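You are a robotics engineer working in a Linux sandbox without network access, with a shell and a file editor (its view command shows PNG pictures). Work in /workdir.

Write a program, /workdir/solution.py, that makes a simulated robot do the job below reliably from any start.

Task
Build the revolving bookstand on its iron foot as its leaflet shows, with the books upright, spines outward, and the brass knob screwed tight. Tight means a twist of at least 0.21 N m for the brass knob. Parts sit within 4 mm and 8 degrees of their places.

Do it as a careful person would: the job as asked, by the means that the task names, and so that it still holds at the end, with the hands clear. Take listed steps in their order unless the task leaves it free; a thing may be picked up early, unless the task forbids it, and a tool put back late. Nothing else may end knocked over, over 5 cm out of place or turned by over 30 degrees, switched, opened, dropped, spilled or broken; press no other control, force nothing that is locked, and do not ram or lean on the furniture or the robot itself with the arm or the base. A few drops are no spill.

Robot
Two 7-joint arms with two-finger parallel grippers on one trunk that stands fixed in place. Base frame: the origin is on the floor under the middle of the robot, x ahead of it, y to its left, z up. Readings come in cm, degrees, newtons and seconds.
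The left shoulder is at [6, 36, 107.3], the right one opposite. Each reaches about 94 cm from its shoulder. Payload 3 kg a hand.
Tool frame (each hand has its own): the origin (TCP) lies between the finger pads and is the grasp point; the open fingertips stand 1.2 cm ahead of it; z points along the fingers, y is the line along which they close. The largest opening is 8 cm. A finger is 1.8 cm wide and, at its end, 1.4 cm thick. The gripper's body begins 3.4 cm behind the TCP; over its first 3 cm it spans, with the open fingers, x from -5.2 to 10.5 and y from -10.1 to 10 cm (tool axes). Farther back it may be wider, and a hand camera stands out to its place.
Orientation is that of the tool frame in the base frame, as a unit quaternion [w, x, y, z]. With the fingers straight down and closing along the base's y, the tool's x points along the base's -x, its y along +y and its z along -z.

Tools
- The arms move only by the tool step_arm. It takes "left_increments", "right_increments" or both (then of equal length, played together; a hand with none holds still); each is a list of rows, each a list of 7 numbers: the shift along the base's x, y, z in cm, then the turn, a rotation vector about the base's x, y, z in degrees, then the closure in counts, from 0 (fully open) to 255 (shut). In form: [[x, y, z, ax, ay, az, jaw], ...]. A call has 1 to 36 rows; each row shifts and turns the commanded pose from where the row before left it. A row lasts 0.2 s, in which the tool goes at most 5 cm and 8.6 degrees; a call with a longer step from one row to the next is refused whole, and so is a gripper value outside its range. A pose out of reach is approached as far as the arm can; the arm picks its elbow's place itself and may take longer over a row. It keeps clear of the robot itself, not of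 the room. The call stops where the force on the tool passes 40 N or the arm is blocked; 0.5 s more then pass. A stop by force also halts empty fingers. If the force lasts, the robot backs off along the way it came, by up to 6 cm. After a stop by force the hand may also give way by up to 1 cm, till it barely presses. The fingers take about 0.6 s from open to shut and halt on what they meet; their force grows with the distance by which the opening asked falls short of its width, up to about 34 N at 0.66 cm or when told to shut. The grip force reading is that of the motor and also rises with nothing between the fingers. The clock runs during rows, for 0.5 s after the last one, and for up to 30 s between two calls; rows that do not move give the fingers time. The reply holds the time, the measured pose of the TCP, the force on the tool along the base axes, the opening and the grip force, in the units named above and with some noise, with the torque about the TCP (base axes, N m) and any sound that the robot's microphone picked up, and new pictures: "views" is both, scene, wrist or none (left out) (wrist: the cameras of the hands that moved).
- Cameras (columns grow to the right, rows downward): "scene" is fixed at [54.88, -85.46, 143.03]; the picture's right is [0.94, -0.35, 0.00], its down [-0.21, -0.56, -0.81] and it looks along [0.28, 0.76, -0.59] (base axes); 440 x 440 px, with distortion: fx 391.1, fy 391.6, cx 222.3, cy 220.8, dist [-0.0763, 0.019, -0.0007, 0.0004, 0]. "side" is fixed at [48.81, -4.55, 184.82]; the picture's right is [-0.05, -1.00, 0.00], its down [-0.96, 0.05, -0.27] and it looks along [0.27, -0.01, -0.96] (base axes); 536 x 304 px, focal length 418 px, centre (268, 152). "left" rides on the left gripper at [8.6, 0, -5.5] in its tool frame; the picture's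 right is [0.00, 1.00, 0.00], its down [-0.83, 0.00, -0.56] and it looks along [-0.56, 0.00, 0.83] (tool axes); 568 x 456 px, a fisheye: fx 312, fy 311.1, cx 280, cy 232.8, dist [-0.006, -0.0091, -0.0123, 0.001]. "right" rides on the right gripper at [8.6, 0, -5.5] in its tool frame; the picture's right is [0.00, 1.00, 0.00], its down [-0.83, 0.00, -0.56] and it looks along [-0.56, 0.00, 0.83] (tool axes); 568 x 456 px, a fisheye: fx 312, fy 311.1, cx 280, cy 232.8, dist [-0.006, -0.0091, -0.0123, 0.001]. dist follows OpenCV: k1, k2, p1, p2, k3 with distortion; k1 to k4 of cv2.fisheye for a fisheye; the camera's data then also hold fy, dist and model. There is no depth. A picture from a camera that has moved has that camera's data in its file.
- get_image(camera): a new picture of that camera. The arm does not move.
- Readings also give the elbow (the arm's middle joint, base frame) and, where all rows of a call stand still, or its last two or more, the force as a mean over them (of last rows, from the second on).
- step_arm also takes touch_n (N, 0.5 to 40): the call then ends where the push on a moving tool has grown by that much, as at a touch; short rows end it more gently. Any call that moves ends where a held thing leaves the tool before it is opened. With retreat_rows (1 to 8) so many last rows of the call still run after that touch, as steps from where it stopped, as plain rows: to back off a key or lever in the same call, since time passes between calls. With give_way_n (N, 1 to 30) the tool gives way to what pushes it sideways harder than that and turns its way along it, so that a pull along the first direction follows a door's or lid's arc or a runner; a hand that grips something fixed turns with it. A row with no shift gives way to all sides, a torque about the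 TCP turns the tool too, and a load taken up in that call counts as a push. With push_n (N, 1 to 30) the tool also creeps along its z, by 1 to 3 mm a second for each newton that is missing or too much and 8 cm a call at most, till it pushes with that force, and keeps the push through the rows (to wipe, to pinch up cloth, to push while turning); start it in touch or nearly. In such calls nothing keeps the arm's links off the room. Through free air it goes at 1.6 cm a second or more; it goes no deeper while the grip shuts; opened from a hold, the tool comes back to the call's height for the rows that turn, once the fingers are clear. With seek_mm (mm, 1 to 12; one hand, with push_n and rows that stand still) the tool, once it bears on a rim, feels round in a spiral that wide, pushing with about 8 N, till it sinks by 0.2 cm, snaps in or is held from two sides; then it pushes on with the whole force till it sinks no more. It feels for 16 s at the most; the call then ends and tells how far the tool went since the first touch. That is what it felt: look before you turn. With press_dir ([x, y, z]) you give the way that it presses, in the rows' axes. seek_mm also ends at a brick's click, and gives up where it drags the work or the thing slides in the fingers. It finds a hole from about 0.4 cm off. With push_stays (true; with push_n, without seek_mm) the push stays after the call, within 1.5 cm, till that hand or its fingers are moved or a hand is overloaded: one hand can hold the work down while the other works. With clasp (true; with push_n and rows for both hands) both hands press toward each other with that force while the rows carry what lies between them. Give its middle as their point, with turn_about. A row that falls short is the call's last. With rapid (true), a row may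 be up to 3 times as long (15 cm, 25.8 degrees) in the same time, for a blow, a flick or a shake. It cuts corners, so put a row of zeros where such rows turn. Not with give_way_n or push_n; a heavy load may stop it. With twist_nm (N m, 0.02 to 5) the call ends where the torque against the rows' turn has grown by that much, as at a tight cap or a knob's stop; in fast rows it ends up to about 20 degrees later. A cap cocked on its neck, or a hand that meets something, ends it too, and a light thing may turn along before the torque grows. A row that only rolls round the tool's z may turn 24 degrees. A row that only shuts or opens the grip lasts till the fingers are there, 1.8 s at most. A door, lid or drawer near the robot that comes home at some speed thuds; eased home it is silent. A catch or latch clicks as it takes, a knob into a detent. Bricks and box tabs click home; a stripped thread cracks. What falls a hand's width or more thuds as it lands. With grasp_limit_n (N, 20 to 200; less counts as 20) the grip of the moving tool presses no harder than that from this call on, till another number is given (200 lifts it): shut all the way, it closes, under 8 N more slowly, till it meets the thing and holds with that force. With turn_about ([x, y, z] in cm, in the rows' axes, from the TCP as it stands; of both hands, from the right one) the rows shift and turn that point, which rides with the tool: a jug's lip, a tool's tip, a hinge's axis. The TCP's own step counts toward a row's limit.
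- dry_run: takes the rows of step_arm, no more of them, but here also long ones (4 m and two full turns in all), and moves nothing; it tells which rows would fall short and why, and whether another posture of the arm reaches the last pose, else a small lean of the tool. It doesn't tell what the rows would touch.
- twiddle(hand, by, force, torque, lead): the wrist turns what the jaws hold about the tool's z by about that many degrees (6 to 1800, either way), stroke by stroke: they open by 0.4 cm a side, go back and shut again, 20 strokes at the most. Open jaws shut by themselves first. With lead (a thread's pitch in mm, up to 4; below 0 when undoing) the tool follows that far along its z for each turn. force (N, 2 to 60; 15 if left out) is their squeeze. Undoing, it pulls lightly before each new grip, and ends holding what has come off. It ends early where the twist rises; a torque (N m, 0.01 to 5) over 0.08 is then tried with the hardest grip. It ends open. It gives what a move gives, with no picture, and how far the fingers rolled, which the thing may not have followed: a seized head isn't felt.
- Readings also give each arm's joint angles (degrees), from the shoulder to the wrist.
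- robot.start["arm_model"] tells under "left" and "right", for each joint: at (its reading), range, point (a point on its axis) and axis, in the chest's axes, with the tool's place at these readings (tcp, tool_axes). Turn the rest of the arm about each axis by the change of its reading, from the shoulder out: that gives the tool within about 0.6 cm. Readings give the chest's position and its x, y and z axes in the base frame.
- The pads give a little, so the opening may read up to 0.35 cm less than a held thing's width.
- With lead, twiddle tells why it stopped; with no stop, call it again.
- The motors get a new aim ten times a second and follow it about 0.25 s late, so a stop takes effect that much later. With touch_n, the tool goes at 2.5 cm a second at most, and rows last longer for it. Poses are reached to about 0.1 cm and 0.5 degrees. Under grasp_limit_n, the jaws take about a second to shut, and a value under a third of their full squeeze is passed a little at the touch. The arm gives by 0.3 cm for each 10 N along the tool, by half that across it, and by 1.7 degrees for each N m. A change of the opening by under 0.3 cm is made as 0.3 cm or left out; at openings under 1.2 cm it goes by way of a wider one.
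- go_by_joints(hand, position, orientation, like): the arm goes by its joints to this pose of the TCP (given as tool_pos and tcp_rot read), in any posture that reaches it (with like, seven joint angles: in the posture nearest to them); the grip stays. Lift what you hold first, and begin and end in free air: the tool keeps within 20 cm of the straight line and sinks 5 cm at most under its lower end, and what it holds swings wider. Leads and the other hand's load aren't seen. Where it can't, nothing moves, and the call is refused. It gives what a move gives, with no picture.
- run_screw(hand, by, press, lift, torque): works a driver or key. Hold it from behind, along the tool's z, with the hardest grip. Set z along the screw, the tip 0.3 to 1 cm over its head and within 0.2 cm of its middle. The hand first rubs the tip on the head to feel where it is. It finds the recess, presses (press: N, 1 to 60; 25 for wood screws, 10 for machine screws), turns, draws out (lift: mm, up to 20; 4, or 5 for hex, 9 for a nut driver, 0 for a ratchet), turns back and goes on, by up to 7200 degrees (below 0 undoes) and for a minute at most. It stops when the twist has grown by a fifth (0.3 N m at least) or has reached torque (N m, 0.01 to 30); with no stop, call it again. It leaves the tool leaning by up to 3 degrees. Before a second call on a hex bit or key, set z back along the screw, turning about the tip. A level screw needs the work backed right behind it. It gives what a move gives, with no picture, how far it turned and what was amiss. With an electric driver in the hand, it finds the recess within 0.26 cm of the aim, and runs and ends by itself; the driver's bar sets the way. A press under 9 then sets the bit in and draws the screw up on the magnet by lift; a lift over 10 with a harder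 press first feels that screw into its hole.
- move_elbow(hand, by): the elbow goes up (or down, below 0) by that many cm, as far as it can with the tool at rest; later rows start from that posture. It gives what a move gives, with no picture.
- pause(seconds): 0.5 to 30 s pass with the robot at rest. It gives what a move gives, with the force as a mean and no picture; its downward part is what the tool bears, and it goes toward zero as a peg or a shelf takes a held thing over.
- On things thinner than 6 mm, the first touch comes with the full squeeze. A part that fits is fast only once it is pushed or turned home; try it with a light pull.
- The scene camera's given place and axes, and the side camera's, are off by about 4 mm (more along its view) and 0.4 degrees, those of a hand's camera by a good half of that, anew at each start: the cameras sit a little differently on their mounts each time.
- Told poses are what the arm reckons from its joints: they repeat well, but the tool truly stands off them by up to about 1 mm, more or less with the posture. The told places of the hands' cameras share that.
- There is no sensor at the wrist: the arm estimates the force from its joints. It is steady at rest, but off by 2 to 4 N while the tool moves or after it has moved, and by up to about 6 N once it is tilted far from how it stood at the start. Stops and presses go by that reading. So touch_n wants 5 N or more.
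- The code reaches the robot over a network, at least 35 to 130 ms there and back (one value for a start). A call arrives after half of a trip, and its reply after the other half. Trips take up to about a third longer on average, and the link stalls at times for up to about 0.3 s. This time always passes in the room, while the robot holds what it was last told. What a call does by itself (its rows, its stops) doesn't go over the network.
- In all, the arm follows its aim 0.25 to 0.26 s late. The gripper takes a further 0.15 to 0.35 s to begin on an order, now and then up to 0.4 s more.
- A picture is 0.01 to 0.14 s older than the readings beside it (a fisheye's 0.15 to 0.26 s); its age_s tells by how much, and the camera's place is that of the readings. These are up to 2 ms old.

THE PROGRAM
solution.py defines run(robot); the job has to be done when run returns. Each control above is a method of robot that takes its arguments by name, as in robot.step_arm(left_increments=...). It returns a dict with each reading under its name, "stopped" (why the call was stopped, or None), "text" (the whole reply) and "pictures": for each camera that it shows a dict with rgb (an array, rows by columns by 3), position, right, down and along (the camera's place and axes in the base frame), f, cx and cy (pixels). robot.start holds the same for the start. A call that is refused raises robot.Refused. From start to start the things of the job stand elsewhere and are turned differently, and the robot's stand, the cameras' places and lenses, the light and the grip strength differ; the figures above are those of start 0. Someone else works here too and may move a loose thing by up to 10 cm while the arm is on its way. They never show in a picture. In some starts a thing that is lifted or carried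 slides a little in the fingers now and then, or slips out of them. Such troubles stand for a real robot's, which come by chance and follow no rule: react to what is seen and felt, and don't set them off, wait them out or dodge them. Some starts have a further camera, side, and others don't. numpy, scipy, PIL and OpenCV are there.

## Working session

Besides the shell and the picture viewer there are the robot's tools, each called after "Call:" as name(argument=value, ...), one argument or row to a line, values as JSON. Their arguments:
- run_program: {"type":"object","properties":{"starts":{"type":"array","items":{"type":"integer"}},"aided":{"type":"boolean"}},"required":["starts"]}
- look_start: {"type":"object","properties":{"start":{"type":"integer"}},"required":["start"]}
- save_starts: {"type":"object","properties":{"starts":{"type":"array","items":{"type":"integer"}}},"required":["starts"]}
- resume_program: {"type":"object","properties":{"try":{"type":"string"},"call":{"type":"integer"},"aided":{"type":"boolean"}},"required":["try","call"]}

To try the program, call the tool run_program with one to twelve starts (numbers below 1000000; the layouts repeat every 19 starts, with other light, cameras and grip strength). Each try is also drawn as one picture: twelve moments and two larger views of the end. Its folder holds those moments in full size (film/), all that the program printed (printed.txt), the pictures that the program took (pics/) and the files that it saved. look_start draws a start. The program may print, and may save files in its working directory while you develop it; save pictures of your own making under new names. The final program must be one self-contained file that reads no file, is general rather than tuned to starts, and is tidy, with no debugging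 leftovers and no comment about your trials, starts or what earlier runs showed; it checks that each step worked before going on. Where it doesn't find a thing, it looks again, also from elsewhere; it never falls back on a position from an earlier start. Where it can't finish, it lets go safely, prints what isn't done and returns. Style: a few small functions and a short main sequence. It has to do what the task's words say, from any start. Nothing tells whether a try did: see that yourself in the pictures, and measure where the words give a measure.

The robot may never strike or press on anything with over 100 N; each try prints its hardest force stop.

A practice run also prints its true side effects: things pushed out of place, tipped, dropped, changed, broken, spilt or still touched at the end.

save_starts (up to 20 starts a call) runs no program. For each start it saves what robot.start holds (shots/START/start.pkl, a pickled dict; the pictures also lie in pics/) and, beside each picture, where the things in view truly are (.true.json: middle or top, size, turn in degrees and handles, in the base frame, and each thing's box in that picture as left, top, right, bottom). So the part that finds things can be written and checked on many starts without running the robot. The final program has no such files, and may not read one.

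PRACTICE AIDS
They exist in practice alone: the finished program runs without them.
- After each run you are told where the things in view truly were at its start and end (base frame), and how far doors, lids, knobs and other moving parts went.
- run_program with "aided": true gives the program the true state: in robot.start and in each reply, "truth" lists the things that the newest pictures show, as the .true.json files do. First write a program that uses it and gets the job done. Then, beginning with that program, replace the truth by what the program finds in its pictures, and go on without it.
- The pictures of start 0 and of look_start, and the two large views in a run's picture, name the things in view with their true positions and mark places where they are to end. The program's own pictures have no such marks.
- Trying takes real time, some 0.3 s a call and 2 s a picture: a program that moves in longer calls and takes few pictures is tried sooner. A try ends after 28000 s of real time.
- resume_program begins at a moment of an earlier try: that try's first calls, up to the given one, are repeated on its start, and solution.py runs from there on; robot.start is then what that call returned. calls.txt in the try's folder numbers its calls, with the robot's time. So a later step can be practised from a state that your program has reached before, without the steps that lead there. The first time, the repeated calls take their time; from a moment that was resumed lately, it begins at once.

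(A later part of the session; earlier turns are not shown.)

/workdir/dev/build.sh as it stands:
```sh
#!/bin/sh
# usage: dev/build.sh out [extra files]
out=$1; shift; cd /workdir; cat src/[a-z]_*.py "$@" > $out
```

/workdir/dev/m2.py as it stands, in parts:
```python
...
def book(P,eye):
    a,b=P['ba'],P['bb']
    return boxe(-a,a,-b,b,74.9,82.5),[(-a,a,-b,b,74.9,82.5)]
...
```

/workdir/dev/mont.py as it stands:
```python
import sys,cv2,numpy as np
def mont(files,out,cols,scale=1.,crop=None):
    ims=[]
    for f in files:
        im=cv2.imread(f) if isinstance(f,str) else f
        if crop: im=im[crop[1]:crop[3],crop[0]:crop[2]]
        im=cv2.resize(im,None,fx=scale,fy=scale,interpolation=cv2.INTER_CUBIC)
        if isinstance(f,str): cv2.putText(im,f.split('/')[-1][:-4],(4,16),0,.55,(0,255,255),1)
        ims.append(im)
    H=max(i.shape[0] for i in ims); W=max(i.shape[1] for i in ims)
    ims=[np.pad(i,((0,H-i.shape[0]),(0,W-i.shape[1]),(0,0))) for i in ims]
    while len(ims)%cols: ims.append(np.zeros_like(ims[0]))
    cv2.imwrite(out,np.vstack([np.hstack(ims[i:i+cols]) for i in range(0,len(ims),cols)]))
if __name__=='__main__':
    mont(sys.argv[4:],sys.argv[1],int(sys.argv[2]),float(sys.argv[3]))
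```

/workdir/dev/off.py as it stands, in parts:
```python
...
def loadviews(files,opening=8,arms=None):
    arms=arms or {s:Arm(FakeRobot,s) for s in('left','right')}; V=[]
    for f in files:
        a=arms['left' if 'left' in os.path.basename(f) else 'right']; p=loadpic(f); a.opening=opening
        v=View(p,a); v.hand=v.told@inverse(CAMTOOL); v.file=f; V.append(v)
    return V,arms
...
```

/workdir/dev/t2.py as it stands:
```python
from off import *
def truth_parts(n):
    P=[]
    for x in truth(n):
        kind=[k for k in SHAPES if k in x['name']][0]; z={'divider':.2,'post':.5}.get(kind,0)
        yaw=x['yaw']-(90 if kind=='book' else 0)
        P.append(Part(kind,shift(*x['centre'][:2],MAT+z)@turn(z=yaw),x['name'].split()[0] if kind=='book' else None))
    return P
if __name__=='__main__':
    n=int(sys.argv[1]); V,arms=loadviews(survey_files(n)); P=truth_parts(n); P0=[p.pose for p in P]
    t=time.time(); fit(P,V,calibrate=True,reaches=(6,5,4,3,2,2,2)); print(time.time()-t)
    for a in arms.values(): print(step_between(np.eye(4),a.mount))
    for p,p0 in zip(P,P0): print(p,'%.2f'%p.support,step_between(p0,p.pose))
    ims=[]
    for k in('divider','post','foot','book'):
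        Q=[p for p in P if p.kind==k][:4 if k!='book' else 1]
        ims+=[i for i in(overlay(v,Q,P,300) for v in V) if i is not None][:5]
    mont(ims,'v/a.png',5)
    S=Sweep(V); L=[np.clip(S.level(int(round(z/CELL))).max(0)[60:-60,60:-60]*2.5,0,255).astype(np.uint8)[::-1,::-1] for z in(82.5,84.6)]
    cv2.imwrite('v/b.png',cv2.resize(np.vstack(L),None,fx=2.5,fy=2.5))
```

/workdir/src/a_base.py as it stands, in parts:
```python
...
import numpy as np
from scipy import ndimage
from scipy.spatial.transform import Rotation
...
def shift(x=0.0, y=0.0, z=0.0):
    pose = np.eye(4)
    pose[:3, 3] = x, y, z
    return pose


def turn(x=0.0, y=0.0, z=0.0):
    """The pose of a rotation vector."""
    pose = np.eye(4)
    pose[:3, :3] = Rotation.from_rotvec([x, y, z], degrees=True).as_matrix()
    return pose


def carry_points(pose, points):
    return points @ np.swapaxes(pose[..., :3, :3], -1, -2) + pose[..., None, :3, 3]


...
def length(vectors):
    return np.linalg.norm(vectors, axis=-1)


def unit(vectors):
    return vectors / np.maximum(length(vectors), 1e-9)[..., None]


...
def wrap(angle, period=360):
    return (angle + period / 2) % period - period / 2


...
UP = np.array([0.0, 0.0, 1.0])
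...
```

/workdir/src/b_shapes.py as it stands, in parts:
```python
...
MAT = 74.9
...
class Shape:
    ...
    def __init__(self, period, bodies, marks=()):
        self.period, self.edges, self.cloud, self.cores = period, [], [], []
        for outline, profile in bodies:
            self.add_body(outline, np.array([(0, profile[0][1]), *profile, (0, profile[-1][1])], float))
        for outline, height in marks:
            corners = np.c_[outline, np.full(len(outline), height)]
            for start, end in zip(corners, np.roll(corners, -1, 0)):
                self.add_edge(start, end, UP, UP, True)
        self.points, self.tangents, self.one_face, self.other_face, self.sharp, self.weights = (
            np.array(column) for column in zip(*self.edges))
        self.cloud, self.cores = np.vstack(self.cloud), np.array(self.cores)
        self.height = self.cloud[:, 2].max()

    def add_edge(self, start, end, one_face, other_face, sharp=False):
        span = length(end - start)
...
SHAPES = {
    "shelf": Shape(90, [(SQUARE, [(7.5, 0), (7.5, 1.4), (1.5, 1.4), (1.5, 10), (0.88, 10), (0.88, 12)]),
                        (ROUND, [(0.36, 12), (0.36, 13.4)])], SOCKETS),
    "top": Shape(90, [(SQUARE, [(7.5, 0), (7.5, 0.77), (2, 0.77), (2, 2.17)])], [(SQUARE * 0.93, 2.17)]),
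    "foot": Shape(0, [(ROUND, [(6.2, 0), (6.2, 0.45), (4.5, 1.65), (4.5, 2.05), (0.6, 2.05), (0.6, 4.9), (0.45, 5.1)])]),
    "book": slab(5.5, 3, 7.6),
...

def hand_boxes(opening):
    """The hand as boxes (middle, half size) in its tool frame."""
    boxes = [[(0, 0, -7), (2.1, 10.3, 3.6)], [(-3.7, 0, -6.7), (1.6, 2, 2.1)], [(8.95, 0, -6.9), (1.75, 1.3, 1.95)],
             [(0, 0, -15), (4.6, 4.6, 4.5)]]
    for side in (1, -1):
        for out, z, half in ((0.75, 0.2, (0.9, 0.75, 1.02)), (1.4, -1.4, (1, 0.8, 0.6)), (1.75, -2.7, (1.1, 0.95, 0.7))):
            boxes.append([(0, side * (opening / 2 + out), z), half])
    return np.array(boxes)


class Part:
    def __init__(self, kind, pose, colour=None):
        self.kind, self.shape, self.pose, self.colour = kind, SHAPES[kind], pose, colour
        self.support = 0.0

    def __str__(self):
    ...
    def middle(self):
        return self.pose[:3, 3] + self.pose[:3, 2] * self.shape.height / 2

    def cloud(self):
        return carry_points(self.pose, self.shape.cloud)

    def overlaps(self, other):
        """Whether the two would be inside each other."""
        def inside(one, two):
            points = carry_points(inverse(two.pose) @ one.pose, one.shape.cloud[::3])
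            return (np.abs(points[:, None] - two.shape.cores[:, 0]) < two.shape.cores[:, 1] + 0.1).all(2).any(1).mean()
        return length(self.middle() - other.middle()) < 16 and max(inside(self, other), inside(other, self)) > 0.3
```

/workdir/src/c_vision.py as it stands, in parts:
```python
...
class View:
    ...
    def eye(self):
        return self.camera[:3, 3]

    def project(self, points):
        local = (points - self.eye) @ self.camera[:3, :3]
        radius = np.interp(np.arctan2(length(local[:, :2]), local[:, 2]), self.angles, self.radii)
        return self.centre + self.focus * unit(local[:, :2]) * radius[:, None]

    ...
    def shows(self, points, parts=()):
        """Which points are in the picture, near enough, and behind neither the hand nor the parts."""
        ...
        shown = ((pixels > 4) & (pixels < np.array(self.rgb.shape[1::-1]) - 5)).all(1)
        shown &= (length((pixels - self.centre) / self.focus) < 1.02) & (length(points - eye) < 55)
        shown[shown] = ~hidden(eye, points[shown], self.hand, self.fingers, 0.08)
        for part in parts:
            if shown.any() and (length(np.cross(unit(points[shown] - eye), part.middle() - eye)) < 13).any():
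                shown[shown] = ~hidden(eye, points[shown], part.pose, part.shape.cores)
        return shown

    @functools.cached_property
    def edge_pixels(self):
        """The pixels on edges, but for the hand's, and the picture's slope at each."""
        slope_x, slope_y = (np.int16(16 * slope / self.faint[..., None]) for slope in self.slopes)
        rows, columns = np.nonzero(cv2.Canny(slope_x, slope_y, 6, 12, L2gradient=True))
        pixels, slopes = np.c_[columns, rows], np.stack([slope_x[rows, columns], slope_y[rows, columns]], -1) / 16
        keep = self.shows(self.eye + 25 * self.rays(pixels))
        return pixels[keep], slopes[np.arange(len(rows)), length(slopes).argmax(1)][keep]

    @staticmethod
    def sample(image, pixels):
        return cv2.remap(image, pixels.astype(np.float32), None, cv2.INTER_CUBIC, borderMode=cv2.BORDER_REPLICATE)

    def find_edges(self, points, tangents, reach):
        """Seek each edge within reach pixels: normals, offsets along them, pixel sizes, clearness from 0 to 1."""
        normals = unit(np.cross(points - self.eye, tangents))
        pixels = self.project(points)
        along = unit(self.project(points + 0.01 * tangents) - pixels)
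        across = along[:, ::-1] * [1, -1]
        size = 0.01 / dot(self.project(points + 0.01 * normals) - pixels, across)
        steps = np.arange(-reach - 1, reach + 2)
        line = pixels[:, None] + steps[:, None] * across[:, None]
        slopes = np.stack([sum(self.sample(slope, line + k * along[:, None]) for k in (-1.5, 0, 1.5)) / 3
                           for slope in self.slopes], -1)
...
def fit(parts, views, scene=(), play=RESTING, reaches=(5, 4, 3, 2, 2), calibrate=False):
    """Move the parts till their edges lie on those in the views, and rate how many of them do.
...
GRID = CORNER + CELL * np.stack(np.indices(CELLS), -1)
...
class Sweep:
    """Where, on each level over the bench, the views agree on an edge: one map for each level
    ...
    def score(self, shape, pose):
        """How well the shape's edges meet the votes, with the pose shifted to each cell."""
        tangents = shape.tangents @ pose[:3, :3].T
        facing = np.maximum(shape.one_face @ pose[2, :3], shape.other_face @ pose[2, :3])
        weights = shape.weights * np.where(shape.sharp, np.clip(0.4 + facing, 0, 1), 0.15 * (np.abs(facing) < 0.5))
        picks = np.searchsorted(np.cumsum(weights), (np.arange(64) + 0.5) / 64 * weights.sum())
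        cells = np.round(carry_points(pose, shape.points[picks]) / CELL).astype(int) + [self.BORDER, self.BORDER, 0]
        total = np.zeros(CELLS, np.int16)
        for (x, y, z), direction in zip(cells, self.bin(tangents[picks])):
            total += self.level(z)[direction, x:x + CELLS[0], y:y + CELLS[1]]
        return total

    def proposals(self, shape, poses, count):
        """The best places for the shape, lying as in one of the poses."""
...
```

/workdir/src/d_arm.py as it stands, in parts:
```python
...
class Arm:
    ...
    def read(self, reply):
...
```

```bash
cd /workdir && python3 dev/mont.py v/a.png 4 0.7 $(ls runs/022_start59/pics/*.png | grep -v /000_) && cat dev/xlib.py | head -70
```

```text
import numpy as np, cv2, json, pickle
from scipy.spatial.transform import Rotation as Rot
DOWN=np.array([[-1.,0,0],[0,1,0],[0,0,-1]])
def rz(a): return Rot.from_euler('z',a,degrees=True).as_matrix()
def ry(a): return Rot.from_euler('y',a,degrees=True).as_matrix()
def RR(yaw,pitch): return rz(yaw)@ry(-pitch)@DOWN
class H:
    def __init__(s,robot,h):
        s.r=robot; s.h=h; s.last=robot.start
        s.jaw=255 if robot.start[h+'_gripper_force']>8 else int(np.clip(round((8-robot.start[h+'_opening'])/8*255),0,255))
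        s.sync()
    def meas(s):
        q=s.last[s.h+'_tcp_rot']; return np.array(s.last[s.h+'_tool_pos'],float), Rot.from_quat([q[1],q[2],q[3],q[0]]).as_matrix()
    def sync(s,rot=True):
        s.p,R=s.meas()
        if rot:
            s.R=R; e=Rot.from_matrix(R@DOWN.T).as_euler('xyz',degrees=True); s.pitch=-e[1]
            j=s.last[s.h+'_joint angles'][6]*(1 if s.h=='left' else -1); s.yaw=e[2]+360*round((j-e[2])/360)
    def rows(s,p,yaw=None,pitch=None,step=4.,turn=8.):
        yaw=s.yaw if yaw is None else yaw; pitch=s.pitch if pitch is None else pitch
        d=np.array(p,float)-s.p; n=int(max(1,np.ceil(np.linalg.norm(d)/step),np.ceil(np.hypot(yaw-s.yaw,pitch-s.pitch)/turn))); out=[]
        for i in range(1,n+1):
            R=RR(s.yaw+(yaw-s.yaw)*i/n,s.pitch+(pitch-s.pitch)*i/n); out.append([*map(float,d/n),*map(float,Rot.from_matrix(R@s.R.T).as_rotvec(degrees=True)),s.jaw]); s.R=R
        s.p=np.array(p,float); s.yaw=yaw; s.pitch=pitch; return out
    def still(s,n): return [[0,0,0,0,0,0,s.jaw]]*n
    def step(s,rows,tag='',**k):
        for i in range(0,len(rows),36):
            s.last=s.r.step_arm(**{s.h+'_increments':rows[i:i+36]},**k)
            if s.last['stopped']: break
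        if s.last['stopped']: s.p[2]=s.meas()[0][2]
        s.show(tag); return s.last
    def show(s,tag=''):
        L=s.last; p,R=s.meas(); h=s.h
        extra=[l for l in L['text'].split('\n') if not l.startswith(('time','left_','right_','chest','left joints','right joints'))]
        print(tag,h[0],p,np.round(Rot.from_matrix(R@DOWN.T).as_euler('xyz',degrees=True),1),'F',L[h+'_ft_force'],'Tz',L[h+'_ft_torque'][2],'o',L[h+'_opening'],'g',L[h+'_gripper_force'],*[e[:230] for e in extra])
    def go(s,p,yaw=None,pitch=None,step=4.,turn=8.,tag='',n=2,**k):
        return s.step(s.rows(p,yaw,pitch,step,turn)+s.still(n),tag,**k)
    def dz(s,d,**k): return s.go(s.p+[0,0,d],**k)
    def grip(s,w,**k):
        s.jaw=int(np.clip(round((8-w)/8*255),0,255)); return s.step(s.still(1),'grip%.1f'%w,**k)
    def pic(s,cam=None):
        r=s.r.get_image(camera=cam or s.h); s.truth=r.get('truth'); return r['pictures'][cam or s.h]
    def tell(s,*names):
        r=s.r.get_image(camera='side')
        T=r.get('truth'); T=T['things'] if isinstance(T,dict) else T
        out=[t for t in T if any(n in t['name'] for n in names)]
        print('   TRUTH',[(t['name'][:7],t['centre'],t['yaw'],t['tilt']) for t in out]); return out
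```

View /workdir/v/a.png

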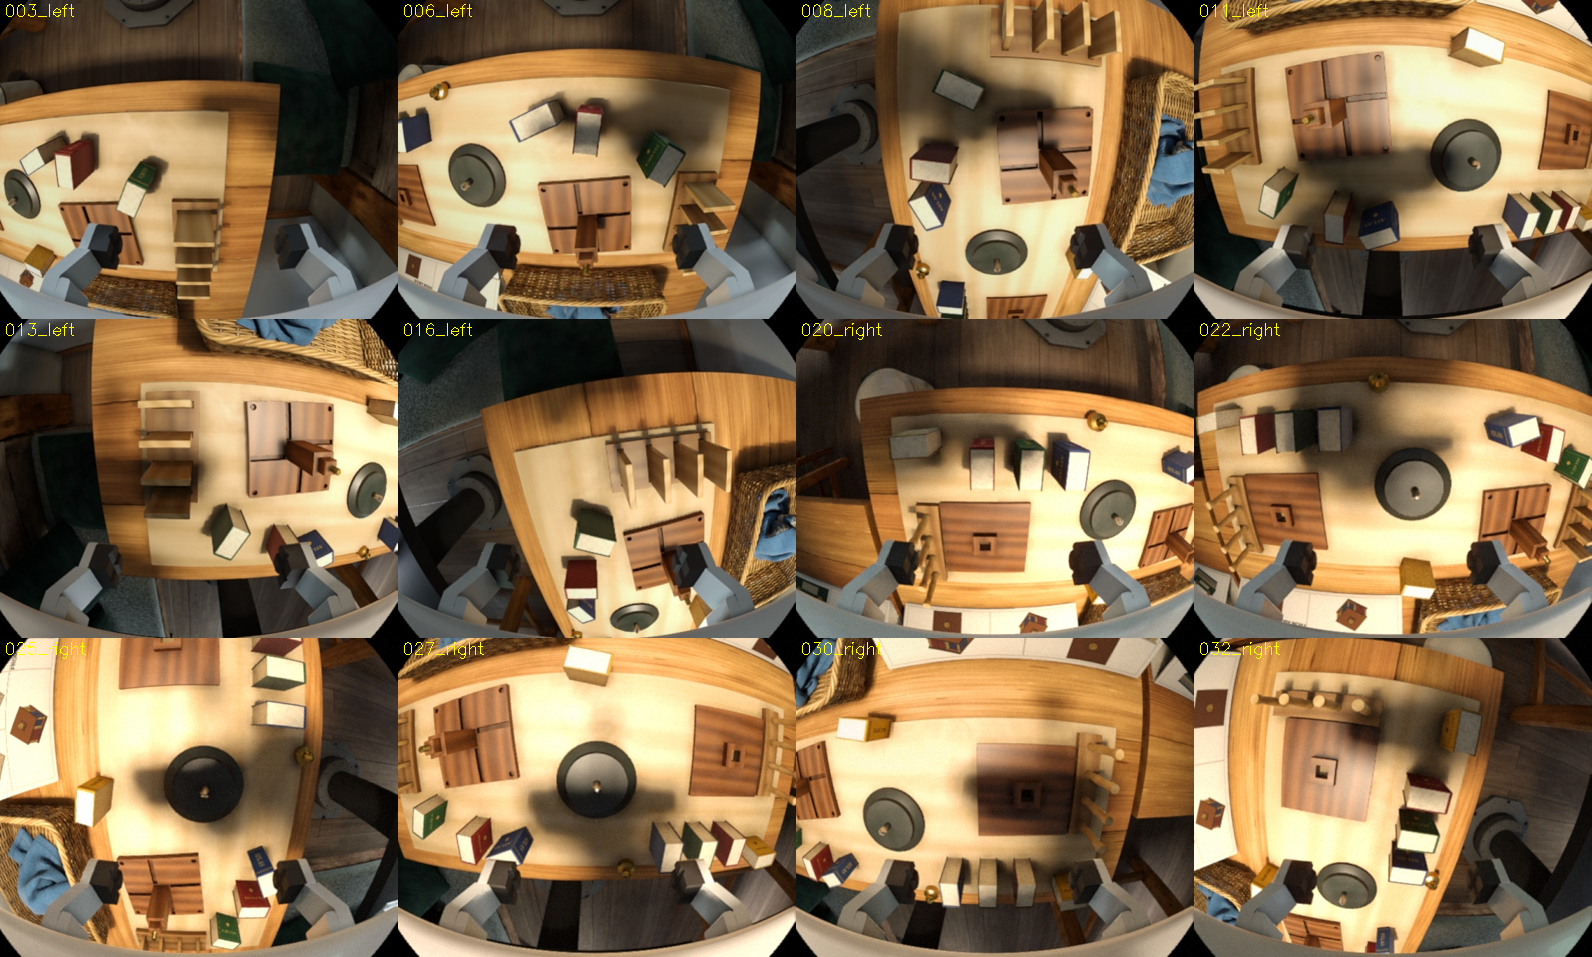

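```bash
cd /workdir && cat > dev/t5.py <<'EOF'
from off import *
from t2 import truth_parts
def files(s): return [f for f in sorted(glob.glob(f'/workdir/runs/0[12][290]_start{s}/pics/*.png')) if '/000_' not in f]
rows=[]
for n in map(int,sys.argv[1:]):
    V,arms=loadviews(files(n)); P=truth_parts(n); fit(P,V,calibrate=True,reaches=(6,5,4,3,2,2))
    S=Sweep(V,P); C=[Part('book',p) for p in S.proposals(SHAPES['book'],[shift(z=MAT)@turn(z=a) for a in range(0,180,6)],8)]
    for c in C: fit([c],V,P)
    C.sort(key=lambda q:-q.support); P+=C[:2]
    B=[p for p in P if p.kind=='book']; seen=set()
    for b in B:
        if b.colour in seen: continue
        seen.add(b.colour); ims=[]
        for ax,sg in((1,1),(1,-1),(0,1),(0,-1)):
            half=np.array([2.75,1.5,3.8]); o=1-ax
            a,z=np.meshgrid(np.linspace(-1,1,int(half[o]*2*16))*half[o],np.linspace(7.6,0,122))
            pts=np.zeros(a.shape+(3,)); pts[...,ax]=sg*half[ax]; pts[...,o]=a; pts[...,2]=z
            W=carry_points(b.pose,pts.reshape(-1,3)); nrm=b.pose[:3,ax]*sg; L=[]
            for v in V:
                c=unit(v.eye-b.middle())@nrm; sh=v.shows(W[::37],P).mean()
                if c>.15 and sh>.5: L.append((c*sh/length(v.eye-b.middle())**2,v.sample(v.smooth,v.project(W).reshape(a.shape+(2,)))))
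            L.sort(key=lambda x:-x[0]); L=[x[1] for x in L[:2]]
            while len(L)<2: L.append(np.zeros(a.shape+(3,)))
            ims+=L
        rows.append(np.hstack([np.pad((255*(np.clip(i,0,255)[:,:,::-1]/255)**.7).astype(np.uint8),((1,1),(1,1),(0,0))) for i in ims]))
mont(rows,'/workdir/v/a.png',2)
EOF
cd dev && python3 t5.py 57 62 70
```

```text
(no output)
```

View /workdir/v/a.png

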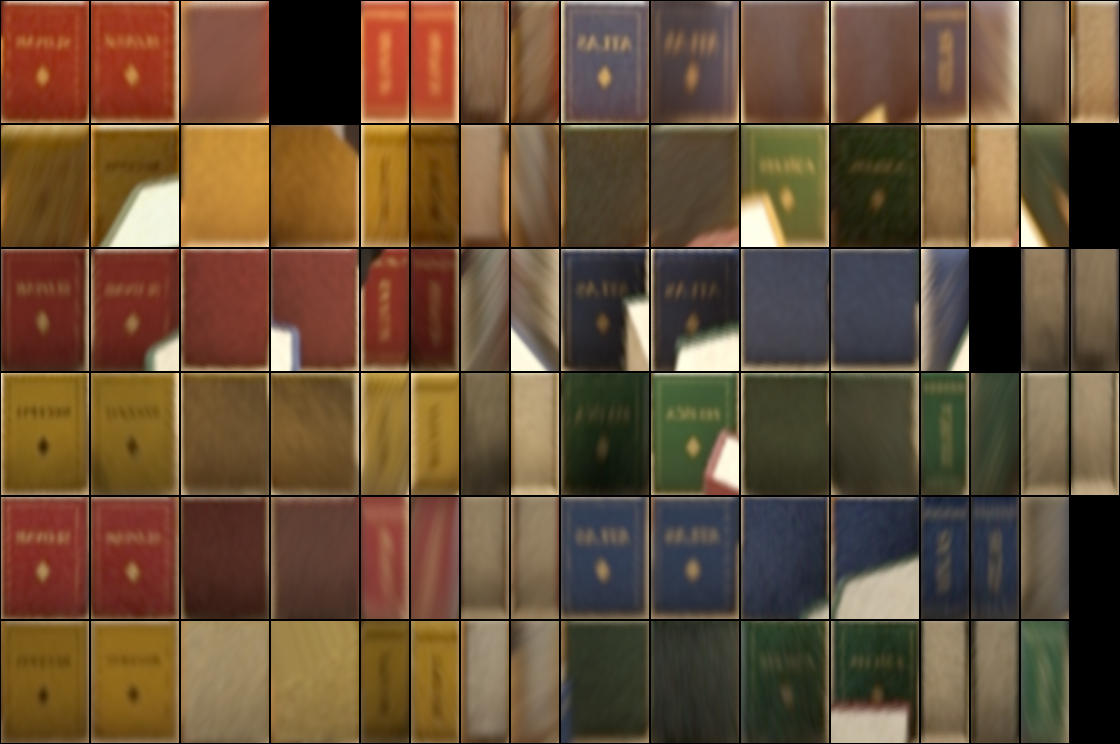

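```bash
cd /workdir && python3 - <<'EOF'
import re
p='src/c_vision.py'; s=open(p).read()
s=s.replace('''        weights = shape.weights * np.where(shape.sharp, np.clip(0.4 + facing, 0, 1), 0.15 * (np.abs(facing) < 0.5))
        picks = np.searchsorted(np.cumsum(weights), (np.arange(64) + 0.5) / 64 * weights.sum())
''','''        smooth = np.where(np.abs(tangents[:, 2]) > 0.9, 0.02, 0.3) * (np.abs(facing) < 0.4)
        weights = shape.weights * np.where(shape.sharp, np.clip(0.4 + facing, 0, 1), smooth)
        picks = np.searchsorted(np.cumsum(weights), (np.arange(100) + 0.5) / 100 * weights.sum())
''')
s=s.replace('''    @staticmethod
    def sample(image, pixels):''','''    @functools.cached_property
    def white(self):
        """The colour of the pale mat in this light."""
        spots = np.insert(GRID[40:140:5, 80:340:5], 2, MAT, axis=2).reshape(-1, 3)
        colours = self.colours(spots[self.shows(spots)])
        colours = colours[(colours.max(1) < 250) & (colours.max(1) > 60)]
        if len(colours) < 20:
            return np.ones(3)
        colours /= colours.mean(1, keepdims=True)
        return np.median(colours[colours[:, 2] >= np.median(colours[:, 2])], 0)

    def colours(self, points):
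        return self.sample(self.smooth, self.project(points)[:, None])[:, 0] if len(points) else np.zeros((0, 3))

    @staticmethod
    def sample(image, pixels):''')
open(p,'w').write(s)
p='src/b_shapes.py'; s=open(p).read()
s=s.replace('''def hand_boxes(opening):''','''FLIPS = [np.eye(4), turn(z=180), turn(x=180) @ shift(z=-1), turn(y=180) @ shift(z=-1)]


def hand_boxes(opening):''') if 0 else s
open(p,'w').write(s)
EOF
cat > src/e_books.py <<'EOF'


# ---------------------------------------------------------------- telling books apart

HUES = {"red": 0, "blue": 230, "yellow": 45, "green": 150}
CHROMA = np.array([[1, -0.5, -0.5], [0, 0.866, -0.866]]).T


def patch(xs, ys, zs):
    return np.stack(np.meshgrid(xs, ys, zs), -1).reshape(-1, 3).astype(float)


COVER = patch([-1.6, -0.8, 0, 0.8, 1.6], 1.5, [1.2, 1.8, 4.0, 6.1, 6.6])
SPINE = patch(2.75, [-0.7, 0.7], np.linspace(1.2, 6.6, 8))
PRINT = np.r_[patch(np.linspace(-1.2, 1.2, 9), 1.5, 5.1), patch([-0.1, 0, 0.1], 1.5, [2.75, 2.9, 3.05])]


def sightings(views, scene, pose, points, normal):
    """For each view of a face: how good the view is, and the white-balanced colours (NaN where hidden)."""
    points = carry_points(pose, points)
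    for view in views:
        facing = unit(view.eye - points.mean(0)) @ pose[:3, :3] @ normal
        shown = view.shows(points, scene) & (facing > 0.15)
        if shown.mean() > 0.3:
            colours = np.where(shown[:, None], view.colours(points) / view.white, np.nan)
            yield shown.mean() * (25 * facing / length(view.eye - points.mean(0))) ** 2, colours


def tint(views, scene, pose, points, normal):
    """The summed chroma of a face, and the weight of its views."""
    chroma, total = np.zeros(2), 0.0
    for weight, colours in sightings(views, scene, pose, points, normal):
        colour = np.nanmedian(colours, 0)
        chroma, total = chroma + weight * colour @ CHROMA / (colour.mean() + 15), total + weight
    return np.r_[chroma, total]


def printed(views, scene, pose):
    """Evidence that the title is where this pose puts it: above 0 for, below 0 against."""
    evidence = 0.0
    for weight, colours in sightings(views, scene, pose, np.r_[PRINT, PRINT + 0.75 * UP, PRINT - 0.75 * UP], [0, 1, 0]):
        ink, above, below = colours[:, :2].mean(1).reshape(3, -1)
        contrast = ((2 * ink - above - below) / (above + below + 20))[~np.isnan(ink + above + below)]
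        if len(contrast) > 4:
            evidence += weight * (min(abs(contrast.mean()), 0.12) - 0.04)
    return evidence


def read_book(book, views, scene):
    """Name the book's colour, and flip its pose so that x points to the spine and z to the head."""
    poses = [book.pose @ flip for flip in book.shape.flips]
    backs = [tint(views, scene, pose, SPINE, [1, 0, 0]) for pose in poses[:2]]
    cloth = sum(tint(views, scene, pose, COVER, [0, 1, 0]) for pose in poses[:2])
    if cloth[2] < 0.05:
        cloth = max(backs, key=lambda back: length(back[:2]) / (back[2] + 0.01))
    hue, strength = np.degrees(np.arctan2(cloth[1], cloth[0])), length(cloth[:2]) / (cloth[2] + 1e-6)
    book.colour = min(HUES, key=lambda name: abs(wrap(hue - HUES[name])))
    clothed = [back[:2] @ unit(cloth[:2]) - 0.45 * strength * back[2] for back in backs]
    poses = poses[int(clothed[1] > clothed[0])::2]
    book.pose = max(poses, key=lambda pose: printed(views, scene, pose) + 0.005 * pose[2, 2])
    return hue, strength, clothed, [printed(views, scene, pose) for pose in poses], cloth[2]
EOF
python3 - <<'EOF'
p='/workdir/src/b_shapes.py'; s=open(p).read()
s=s.replace('''        self.height = self.cloud[:, 2].max()
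''','''        self.height = self.cloud[:, 2].max()
        self.flips = [np.eye(4), turn(z=180), shift(z=self.height) @ turn(x=180), shift(z=self.height) @ turn(y=180)]
''')
open(p,'w').write(s)
EOF
cat > dev/t6.py <<'EOF'
from off import *
from t2 import truth_parts
def files(s): return [f for f in sorted(glob.glob(f'/workdir/runs/0[12][290]_start{s}/pics/*.png')) if '/000_' not in f]
R=[]
for n in map(int,sys.argv[2:]):
    V,arms=loadviews(files(n)); P=truth_parts(n); fit(P,V,calibrate=True,reaches=(6,5,4,3,2,2))
    S=Sweep(V,P); C=[Part('book',p) for p in S.proposals(SHAPES['book'],[shift(z=MAT)@turn(z=a) for a in range(0,180,6)],8)]
    for c in C: fit([c],V,P)
    C.sort(key=lambda q:-q.support); C=[c for c in C if not any(c.overlaps(p) for p in P)]
    C=[C[0]]+[c for c in C[1:] if not c.overlaps(C[0])][:1]
    P+=C
    for b in [p for p in P if p.kind=='book']:
        c0,p0=b.colour,b.pose; r=read_book(b,V,P)
        R.append((n,c0 or 'green',b.colour,c0 is None or np.allclose(p0,b.pose),b.pose[2,2],r))
pickle.dump(R,open(sys.argv[1],'wb'))
EOF
cd dev && export OMP_NUM_THREADS=1 && (python3 t6.py /tmp/r1.pkl 57 59 62 64 38 39 40 41 42 43 44 45 46 & python3 t6.py /tmp/r2.pkl 68 70 73 74 47 48 49 50 51 52 53 54 55 56; wait) && cat > /tmp/an.py <<'EOF'
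import pickle,numpy as np
np.set_printoptions(precision=3,suppress=True,linewidth=160)
R=pickle.load(open('/tmp/r1.pkl','rb'))+pickle.load(open('/tmp/r2.pkl','rb'))
for c in('red','blue','yellow','green'):
    Q=[r for r in R if r[1]==c]; h=np.array([r[5][0] for r in Q]); h=h%360 if c in('blue','green') else h
    print(c,len(Q),'hue',np.percentile(h,[0,10,50,90,100]),'str',np.percentile([r[5][1] for r in Q],[0,10,50,100]),'spine',np.percentile([abs(r[5][2][0]-r[5][2][1]) for r in Q],[0,10,50]),'print',np.percentile([r[5][3][0]-r[5][3][1] for r in Q],[0,10,50]))
for r in R:
    if r[1]!=r[2] or not r[3] or r[4]<0: print(r[:5],np.hstack(r[5]))
EOF
python3 /tmp/an.py
```

```text
red 54 hue [-6.999 -3.071 -0.875  4.155  7.275] str [0.357 0.591 0.725 1.329] spine [0.021 0.057 0.194] print [0.003 0.011 0.025]
blue 54 hue [225.954 226.938 229.049 242.09  271.108] str [0.128 0.311 0.541 0.805] spine [0.01  0.073 0.151] print [0.01  0.016 0.029]
yellow 54 hue [36.29  39.457 43.509 46.427 49.242] str [0.413 0.546 0.758 1.104] spine [0.014 0.076 0.228] print [0.    0.008 0.023]
green 54 hue [ 43.066  80.839 129.534 154.909 168.91 ] str [0.133 0.2   0.275 0.431] spine [0.002 0.014 0.062] print [-0.019  0.007  0.02 ]
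(57, 'green', 'yellow', True, np.float64(0.9999999862269484)) [72.845  0.329  0.061 -0.    -0.005  0.003  0.481]
(57, 'green', 'yellow', True, np.float64(0.9999998877685308)) [96.197  0.247  0.016  0.001  0.    -0.014  0.493]
(59, 'green', 'yellow', True, np.float64(0.9999999714746195)) [83.713  0.133  0.013  0.003 -0.003  0.001  0.353]
(40, 'green', 'yellow', True, np.float64(0.9999999967702515)) [95.785  0.352  0.025 -0.023  0.044 -0.001  0.503]
(40, 'green', 'yellow', True, np.float64(0.9999999535480445)) [43.066  0.38   0.036 -0.002 -0.004  0.003  0.291]
(44, 'green', 'yellow', True, np.float64(-0.9999999889545835)) [79.608  0.225  0.015  0.004 -0.014 -0.003  0.686]
(74, 'green', 'yellow', True, np.float64(0.9999999926040545)) [94.308  0.365 -0.015  0.009  0.062 -0.009  1.102]
(49, 'green', 'yellow', True, np.float64(0.999999861088903)) [61.951  0.431  0.131 -0.028  0.027 -0.006  0.58 ]
(49, 'green', 'yellow', True, np.float64(0.9999999378915255)) [69.16   0.273  0.028  0.026  0.004 -0.015  0.664]
(52, 'green', 'yellow', True, np.float64(-0.9999998730384903)) [66.952  0.201  0.012 -0.001 -0.007  0.012  0.453]
(55, 'green', 'yellow', True, np.float64(0.9999999641344735)) [94.301  0.354 -0.017  0.024  0.043 -0.01   0.852]
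(56, 'green', 'yellow', True, np.float64(0.9999999238897473)) [91.876  0.189 -0.001  0.001  0.017 -0.     0.494]
```

```bash
cd /workdir && cat > dev/t7.py <<'EOF'
from off import *
from t2 import truth_parts
def files(s): return [f for f in sorted(glob.glob(f'/workdir/runs/0[12][290]_start{s}/pics/*.png')) if '/000_' not in f]
R=[]
for n in map(int,sys.argv[2:]):
    V,arms=loadviews(files(n)); P=truth_parts(n); fit(P,V,calibrate=True,reaches=(6,5,4,3,2,2))
    S=Sweep(V,P); C=[Part('book',p) for p in S.proposals(SHAPES['book'],[shift(z=MAT)@turn(z=a) for a in range(0,180,6)],8)]
    for c in C: fit([c],V,P)
    C.sort(key=lambda q:-q.support); C=[c for c in C if not any(c.overlaps(p) for p in P)]
    C=[C[0]]+[c for c in C[1:] if not c.overlaps(C[0])][:1]
    P+=C
    for b in [p for p in P if p.kind=='book']:
        F={}
        for name,pts,nr,fl in(('sp',SPINE,[1,0,0],0),('pa',SPINE,[1,0,0],1),('c0',COVER,[0,1,0],0),('c1',COVER,[0,1,0],1)):
            F[name]=[(w,np.nanmedian(c,0)) for w,c in sightings(V,P,b.pose@b.shape.flips[fl],pts,nr)]
        R.append((n,b.colour or 'green',b.support,b.pose,F))
pickle.dump(R,open(sys.argv[1],'wb'))
EOF
cd dev && export OMP_NUM_THREADS=1 && (python3 t7.py /tmp/r1.pkl 57 59 62 64 38 39 40 41 42 43 44 45 46 & python3 t7.py /tmp/r2.pkl 68 70 73 74 47 48 49 50 51 52 53 54 55 56; wait) && cat > /tmp/an.py <<'EOF'
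import pickle,numpy as np,cv2
np.set_printoptions(precision=2,suppress=True,linewidth=160)
R=pickle.load(open('/tmp/r1.pkl','rb'))+pickle.load(open('/tmp/r2.pkl','rb'))
im=np.full((700,1400,3),255,np.uint8)
col={'red':(0,0,255),'blue':(255,0,0),'yellow':(0,190,230),'green':(0,160,0),'pa':(130,130,130)}
def ft(c): l=np.log(c+8); return np.array([l[0]-l[1],l[2]-l[1],l.mean()])
D={k:[] for k in col}
for n,c,s,p,F in R:
    for k,L in F.items():
        if not L: continue
        w=np.array([x[0] for x in L]); f=w@np.array([ft(x[1]) for x in L])/w.sum()
        if w.sum()<.03: continue
        if c=='green' and k in('sp','pa'): cc=(200,0,200)
        else: kk='pa' if k=='pa' else c; cc=col[kk]; D[kk].append(f)
        cv2.circle(im,(int(250+300*f[0]),int(250-300*f[1])),int(2+4*min(w.sum(),1)),cc,1)
        cv2.circle(im,(int(950+300*f[0]),int(650-250*(f[2]-3))),int(2+4*min(w.sum(),1)),cc,1)
cv2.imwrite('/workdir/v/a.png',im)
for k,v in D.items(): print(k,np.median(v,0),np.std(v,0))
print([(n,round(s,2)) for n,c,s,p,F in R if s<.5])
EOF
python3 /tmp/an.py
```

```text
red [ 0.91 -0.02  3.67] [0.25 0.12 0.28]
blue [-0.2   0.52  3.83] [0.15 0.16 0.3 ]
yellow [ 0.22 -1.06  4.1 ] [0.09 0.35 0.26]
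green [-0.28 -0.24  3.65] [0.21 0.17 0.3 ]
pa [ 0.04 -0.07  4.57] [0.09 0.13 0.23]
[(52, np.float64(0.48))]
```

View /workdir/v/a.png

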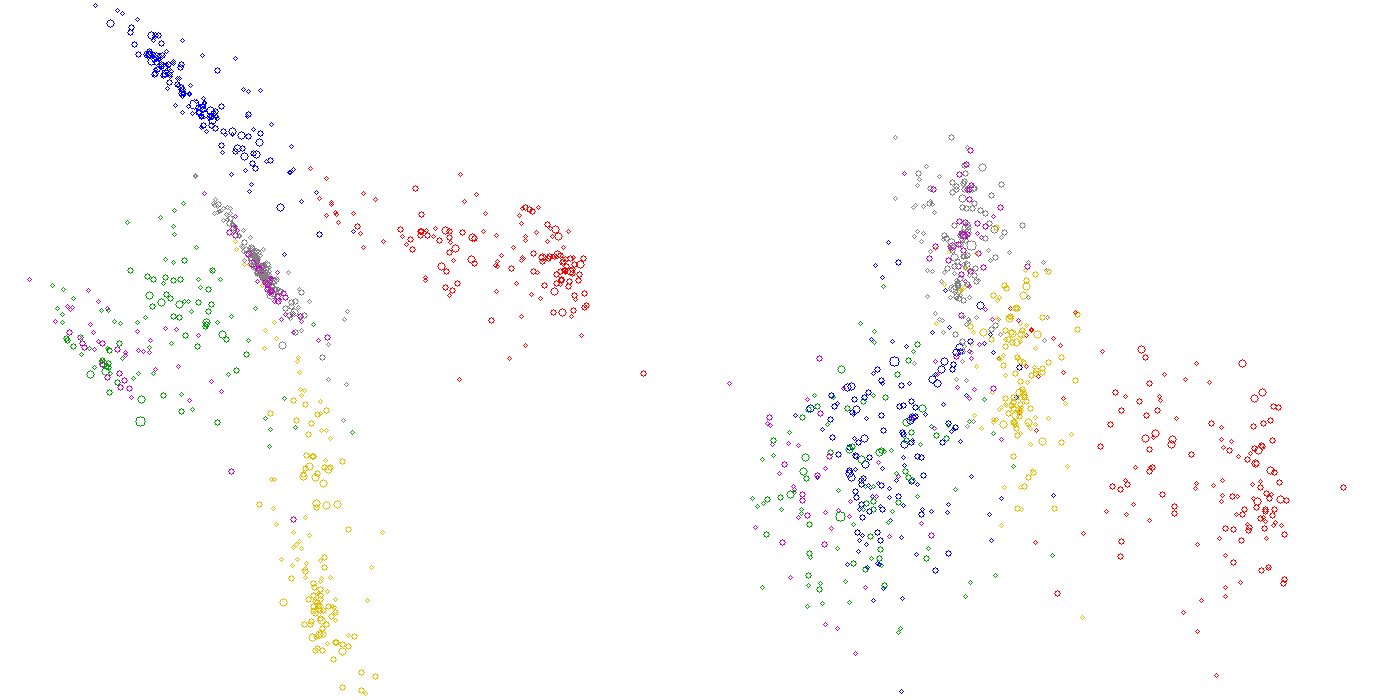

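```bash
cd /workdir && cat > src/e_books.py <<'EOF'


# ---------------------------------------------------------------- telling books apart

def patch(xs, ys, zs):
    return np.stack(np.meshgrid(xs, ys, zs), -1).reshape(-1, 3).astype(float)


COVER = patch([-1.6, -0.8, 0, 0.8, 1.6], 1.5, [1.2, 1.8, 4.0, 6.1, 6.6])
SPINE = patch(2.75, [-0.7, 0.7], np.linspace(1.2, 6.6, 8))
TITLE = np.r_[patch(np.linspace(-1.2, 1.2, 9), 1.5, 5.1), patch([-0.1, 0, 0.1], 1.5, [2.75, 2.9, 3.05])]

# Logarithms of red over green, blue over green and brightness: the cloths in the leaflet's order, then paper.
COLOURS = ["red", "blue", "yellow", "green"]
TINTS = np.array([(0.8, 0, 3.7), (-0.18, 0.48, 3.85), (0.22, -0.95, 4.1), (-0.25, -0.24, 3.65), (0.04, -0.07, 4.55)])


def sightings(views, scene, pose, points, axis):
    """For each view of a face: how good the view is, and the white-balanced colours (NaN where hidden)."""
    points = carry_points(pose, points)
    for view in views:
        sight = view.eye - points.mean(0)
        facing = unit(sight) @ pose[:3, axis]
        shown = view.shows(points, scene) if facing > 0.15 else np.zeros(1)
        if shown.mean() > 0.3:
            yield (shown.mean() * (25 * facing / length(sight)) ** 2,
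                   np.where(shown[:, None], view.colours(points) / view.white, np.nan))


def tint_misfits(views, scene, pose, points, axis):
    """How far a face is from each of the tints."""
    misfits = np.zeros(len(TINTS))
    for weight, colours in sightings(views, scene, pose, points, axis):
        red, green, blue = np.log(np.nanmedian(colours, 0).clip(0) + 8)
        misfits += weight * length((TINTS - [red - green, blue - green, (red + green + blue) / 3]) * [1, 0.8, 0.5])
    return misfits


def title_misfit(views, scene, pose):
    """Below 0 if there is print where this pose puts the title, above 0 if the cover is plain there."""
    misfit = 0.0
    for weight, colours in sightings(views, scene, pose, np.r_[TITLE, TITLE + 0.75 * UP, TITLE - 0.75 * UP], 1):
        ink, above, below = colours[:, :2].mean(1).reshape(3, -1)
        contrast = ((2 * ink - above - below) / (above + below + 20))[~np.isnan(ink + above + below)]
        if len(contrast) > 4:
            misfit += weight * (0.04 - min(abs(contrast.mean()), 0.12))
    return misfit


def read_book(book, views, scene):
    """Add what the views tell of colour, spine and head; then flip the pose so that x points to
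    the spine and z to the head."""
    poses = book.pose @ book.shape.flips
    backs = np.array([tint_misfits(views, scene, pose, SPINE, 0) for pose in poses[:2]])
    covers = sum(tint_misfits(views, scene, pose, COVER, 1) for pose in poses[:2])
    titles = np.array([title_misfit(views, scene, pose) for pose in poses])
    book.misfits += np.tile(covers[:4] + backs[:, :4] + backs[::-1, 4:], (2, 1)) + titles[:, None]
    best = np.argmin(book.misfits.min(1) - 0.005 * poses[:, 2, 2])
    book.pose, book.misfits = poses[best], book.misfits[np.arange(4) ^ best]


def name_colours(books):
    """There are two books of each colour."""
    for index, slot in zip(*optimize.linear_sum_assignment(np.repeat([book.misfits[0] for book in books], 2, 1))):
        books[index].colour = COLOURS[slot // 2]
EOF
python3 - <<'EOF'
p='/workdir/src/b_shapes.py'; s=open(p).read()
s=s.replace('''        self.flips = [np.eye(4), turn(z=180), shift(z=self.height) @ turn(x=180), shift(z=self.height) @ turn(y=180)]
''','''        self.flips = np.array([np.eye(4), turn(z=180), *(shift(z=self.height) @ [turn(x=180), turn(y=180)])])
''')
s=s.replace('''        self.support = 0.0
''','''        self.support, self.seen, self.misfits = 0.0, 0.0, np.zeros((4, 4))
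''')
open(p,'w').write(s)
p='/workdir/src/a_base.py'; s=open(p).read()
s=s.replace("from scipy import ndimage","from scipy import ndimage, optimize")
open(p,'w').write(s)
EOF
cat > dev/t6.py <<'EOF'
from off import *
from t2 import truth_parts
def files(s): return [f for f in sorted(glob.glob(f'/workdir/runs/0[12][290]_start{s}/pics/*.png')) if '/000_' not in f]
for n in map(int,sys.argv[1:]):
    V,arms=loadviews(files(n)); P=truth_parts(n); fit(P,V,calibrate=True,reaches=(6,5,4,3,2,2))
    S=Sweep(V,P); C=[Part('book',p) for p in S.proposals(SHAPES['book'],[shift(z=MAT)@turn(z=a) for a in range(0,180,6)],8)]
    for c in C: fit([c],V,P)
    C.sort(key=lambda q:-q.support); C=[c for c in C if not any(c.overlaps(p) for p in P)]
    C=[C[0]]+[c for c in C[1:] if not c.overlaps(C[0])][:1]
    P+=C; B=[p for p in P if p.kind=='book']; T=[(b.colour,b.pose) for b in B]
    for b in B: read_book(b,V,P)
    name_colours(B)
    bad=[(c,b.colour,b.pose[2,2].round(),b.misfits.round(3)) for b,(c,p) in zip(B,T) if b.colour!=(c or 'green') or (c and not np.allclose(p,b.pose)) or b.pose[2,2]<0]
    print(n,'col %.3f spine %.3f head %.3f'%(min(np.diff(np.sort(b.misfits[0]))[0] for b in B),min((b.misfits[1::2].min()-b.misfits[0].min()) for b in B),min((b.misfits[2].min()-b.misfits[0].min()) for b in B)),*bad,flush=True)
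EOF
cd dev && export OMP_NUM_THREADS=1 && (python3 t6.py 57 59 62 64 38 39 40 41 42 43 44 45 46 >/tmp/o1 & python3 t6.py 68 70 73 74 47 48 49 50 51 52 53 54 55 56 > /tmp/o2; wait); cat /tmp/o1 /tmp/o2
```

```text
57 col 0.116 spine 0.056 head 0.013
59 col 0.068 spine 0.194 head 0.008
62 col 0.099 spine 0.099 head 0.007
64 col 0.130 spine 0.125 head 0.019
38 col 0.200 spine 0.121 head 0.011
39 col 0.194 spine 0.146 head 0.008
40 col 0.048 spine 0.140 head 0.003
41 col 0.250 spine 0.163 head 0.014
42 col 0.015 spine 0.117 head 0.010
43 col 0.033 spine 0.077 head 0.010
44 col 0.186 spine 0.116 head 0.015
45 col 0.122 spine 0.173 head 0.021
46 col 0.190 spine 0.103 head 0.023
68 col 0.203 spine 0.154 head 0.016
70 col 0.053 spine 0.029 head 0.006
73 col 0.249 spine 0.105 head 0.009
74 col 0.167 spine 0.159 head 0.006
47 col 0.183 spine 0.181 head 0.011
48 col 0.196 spine 0.194 head 0.014
49 col 0.119 spine 0.127 head 0.020
50 col 0.203 spine 0.058 head 0.010
51 col 0.027 spine 0.122 head 0.004
52 col 0.091 spine 0.182 head 0.007
53 col 0.043 spine 0.084 head 0.000
54 col 0.265 spine 0.122 head 0.011
55 col 0.254 spine 0.188 head 0.005
56 col 0.170 spine 0.170 head 0.009
```

```bash
cd /workdir && sed -i 's/- 0.005 \* poses\[:, 2, 2\]/- 0.008 * poses[:, 2, 2]/' src/e_books.py && ls runs/021_start0/pics/*.png | tr '\n' ' ' && python3 dev/mont.py v/a.png 3 0.9 $(ls runs/021_start0/pics/*.png | grep -v /000_ | head -6)
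```

```text
runs/021_start0/pics/000_left.png runs/021_start0/pics/000_right.png runs/021_start0/pics/000_scene.png runs/021_start0/pics/000_side.png runs/021_start0/pics/006_right.png runs/021_start0/pics/010_right.png runs/021_start0/pics/011_left.png runs/021_start0/pics/014_right.png runs/021_start0/pics/015_left.png runs/021_start0/pics/019_right.png runs/021_start0/pics/020_left.png runs/021_start0/pics/024_right.png runs/021_start0/pics/029_left.png runs/021_start0/pics/032_left.png runs/021_start0/pics/035_left.png runs/021_start0/pics/037_left.png runs/021_start0/pics/041_right.png runs/021_start0/pics/044_right.png runs/021_start0/pics/047_right.png runs/021_start0/pics/049_right.png 
```

View /workdir/v/a.png

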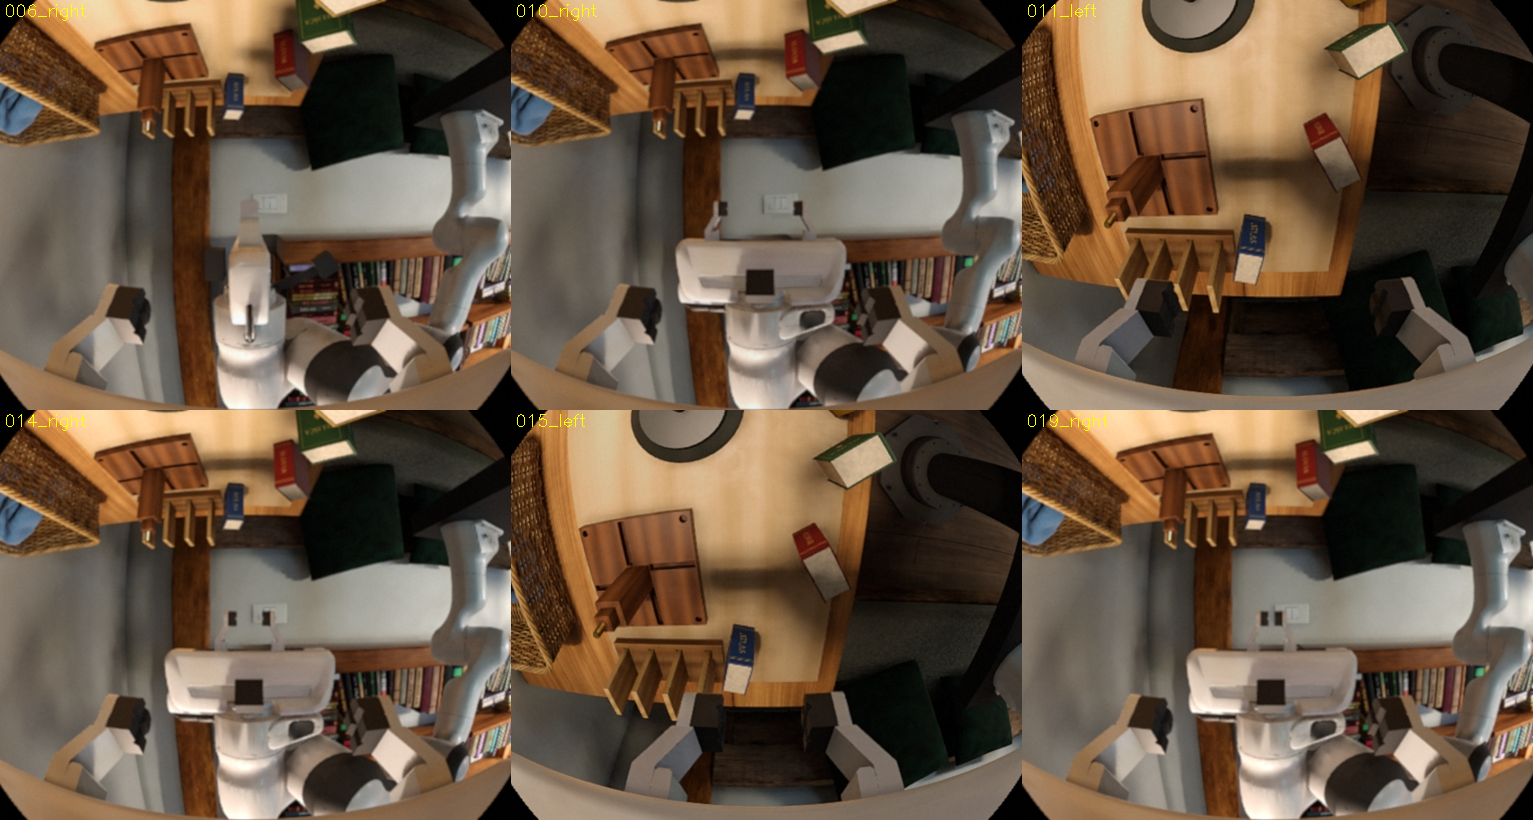

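```bash
cd /workdir && python3 dev/mont.py v/a.png 3 0.9 runs/021_start0/pics/0{29,32,35}_left.png runs/021_start0/pics/0{41,44,47}_right.png
```

```text
(no output)
```

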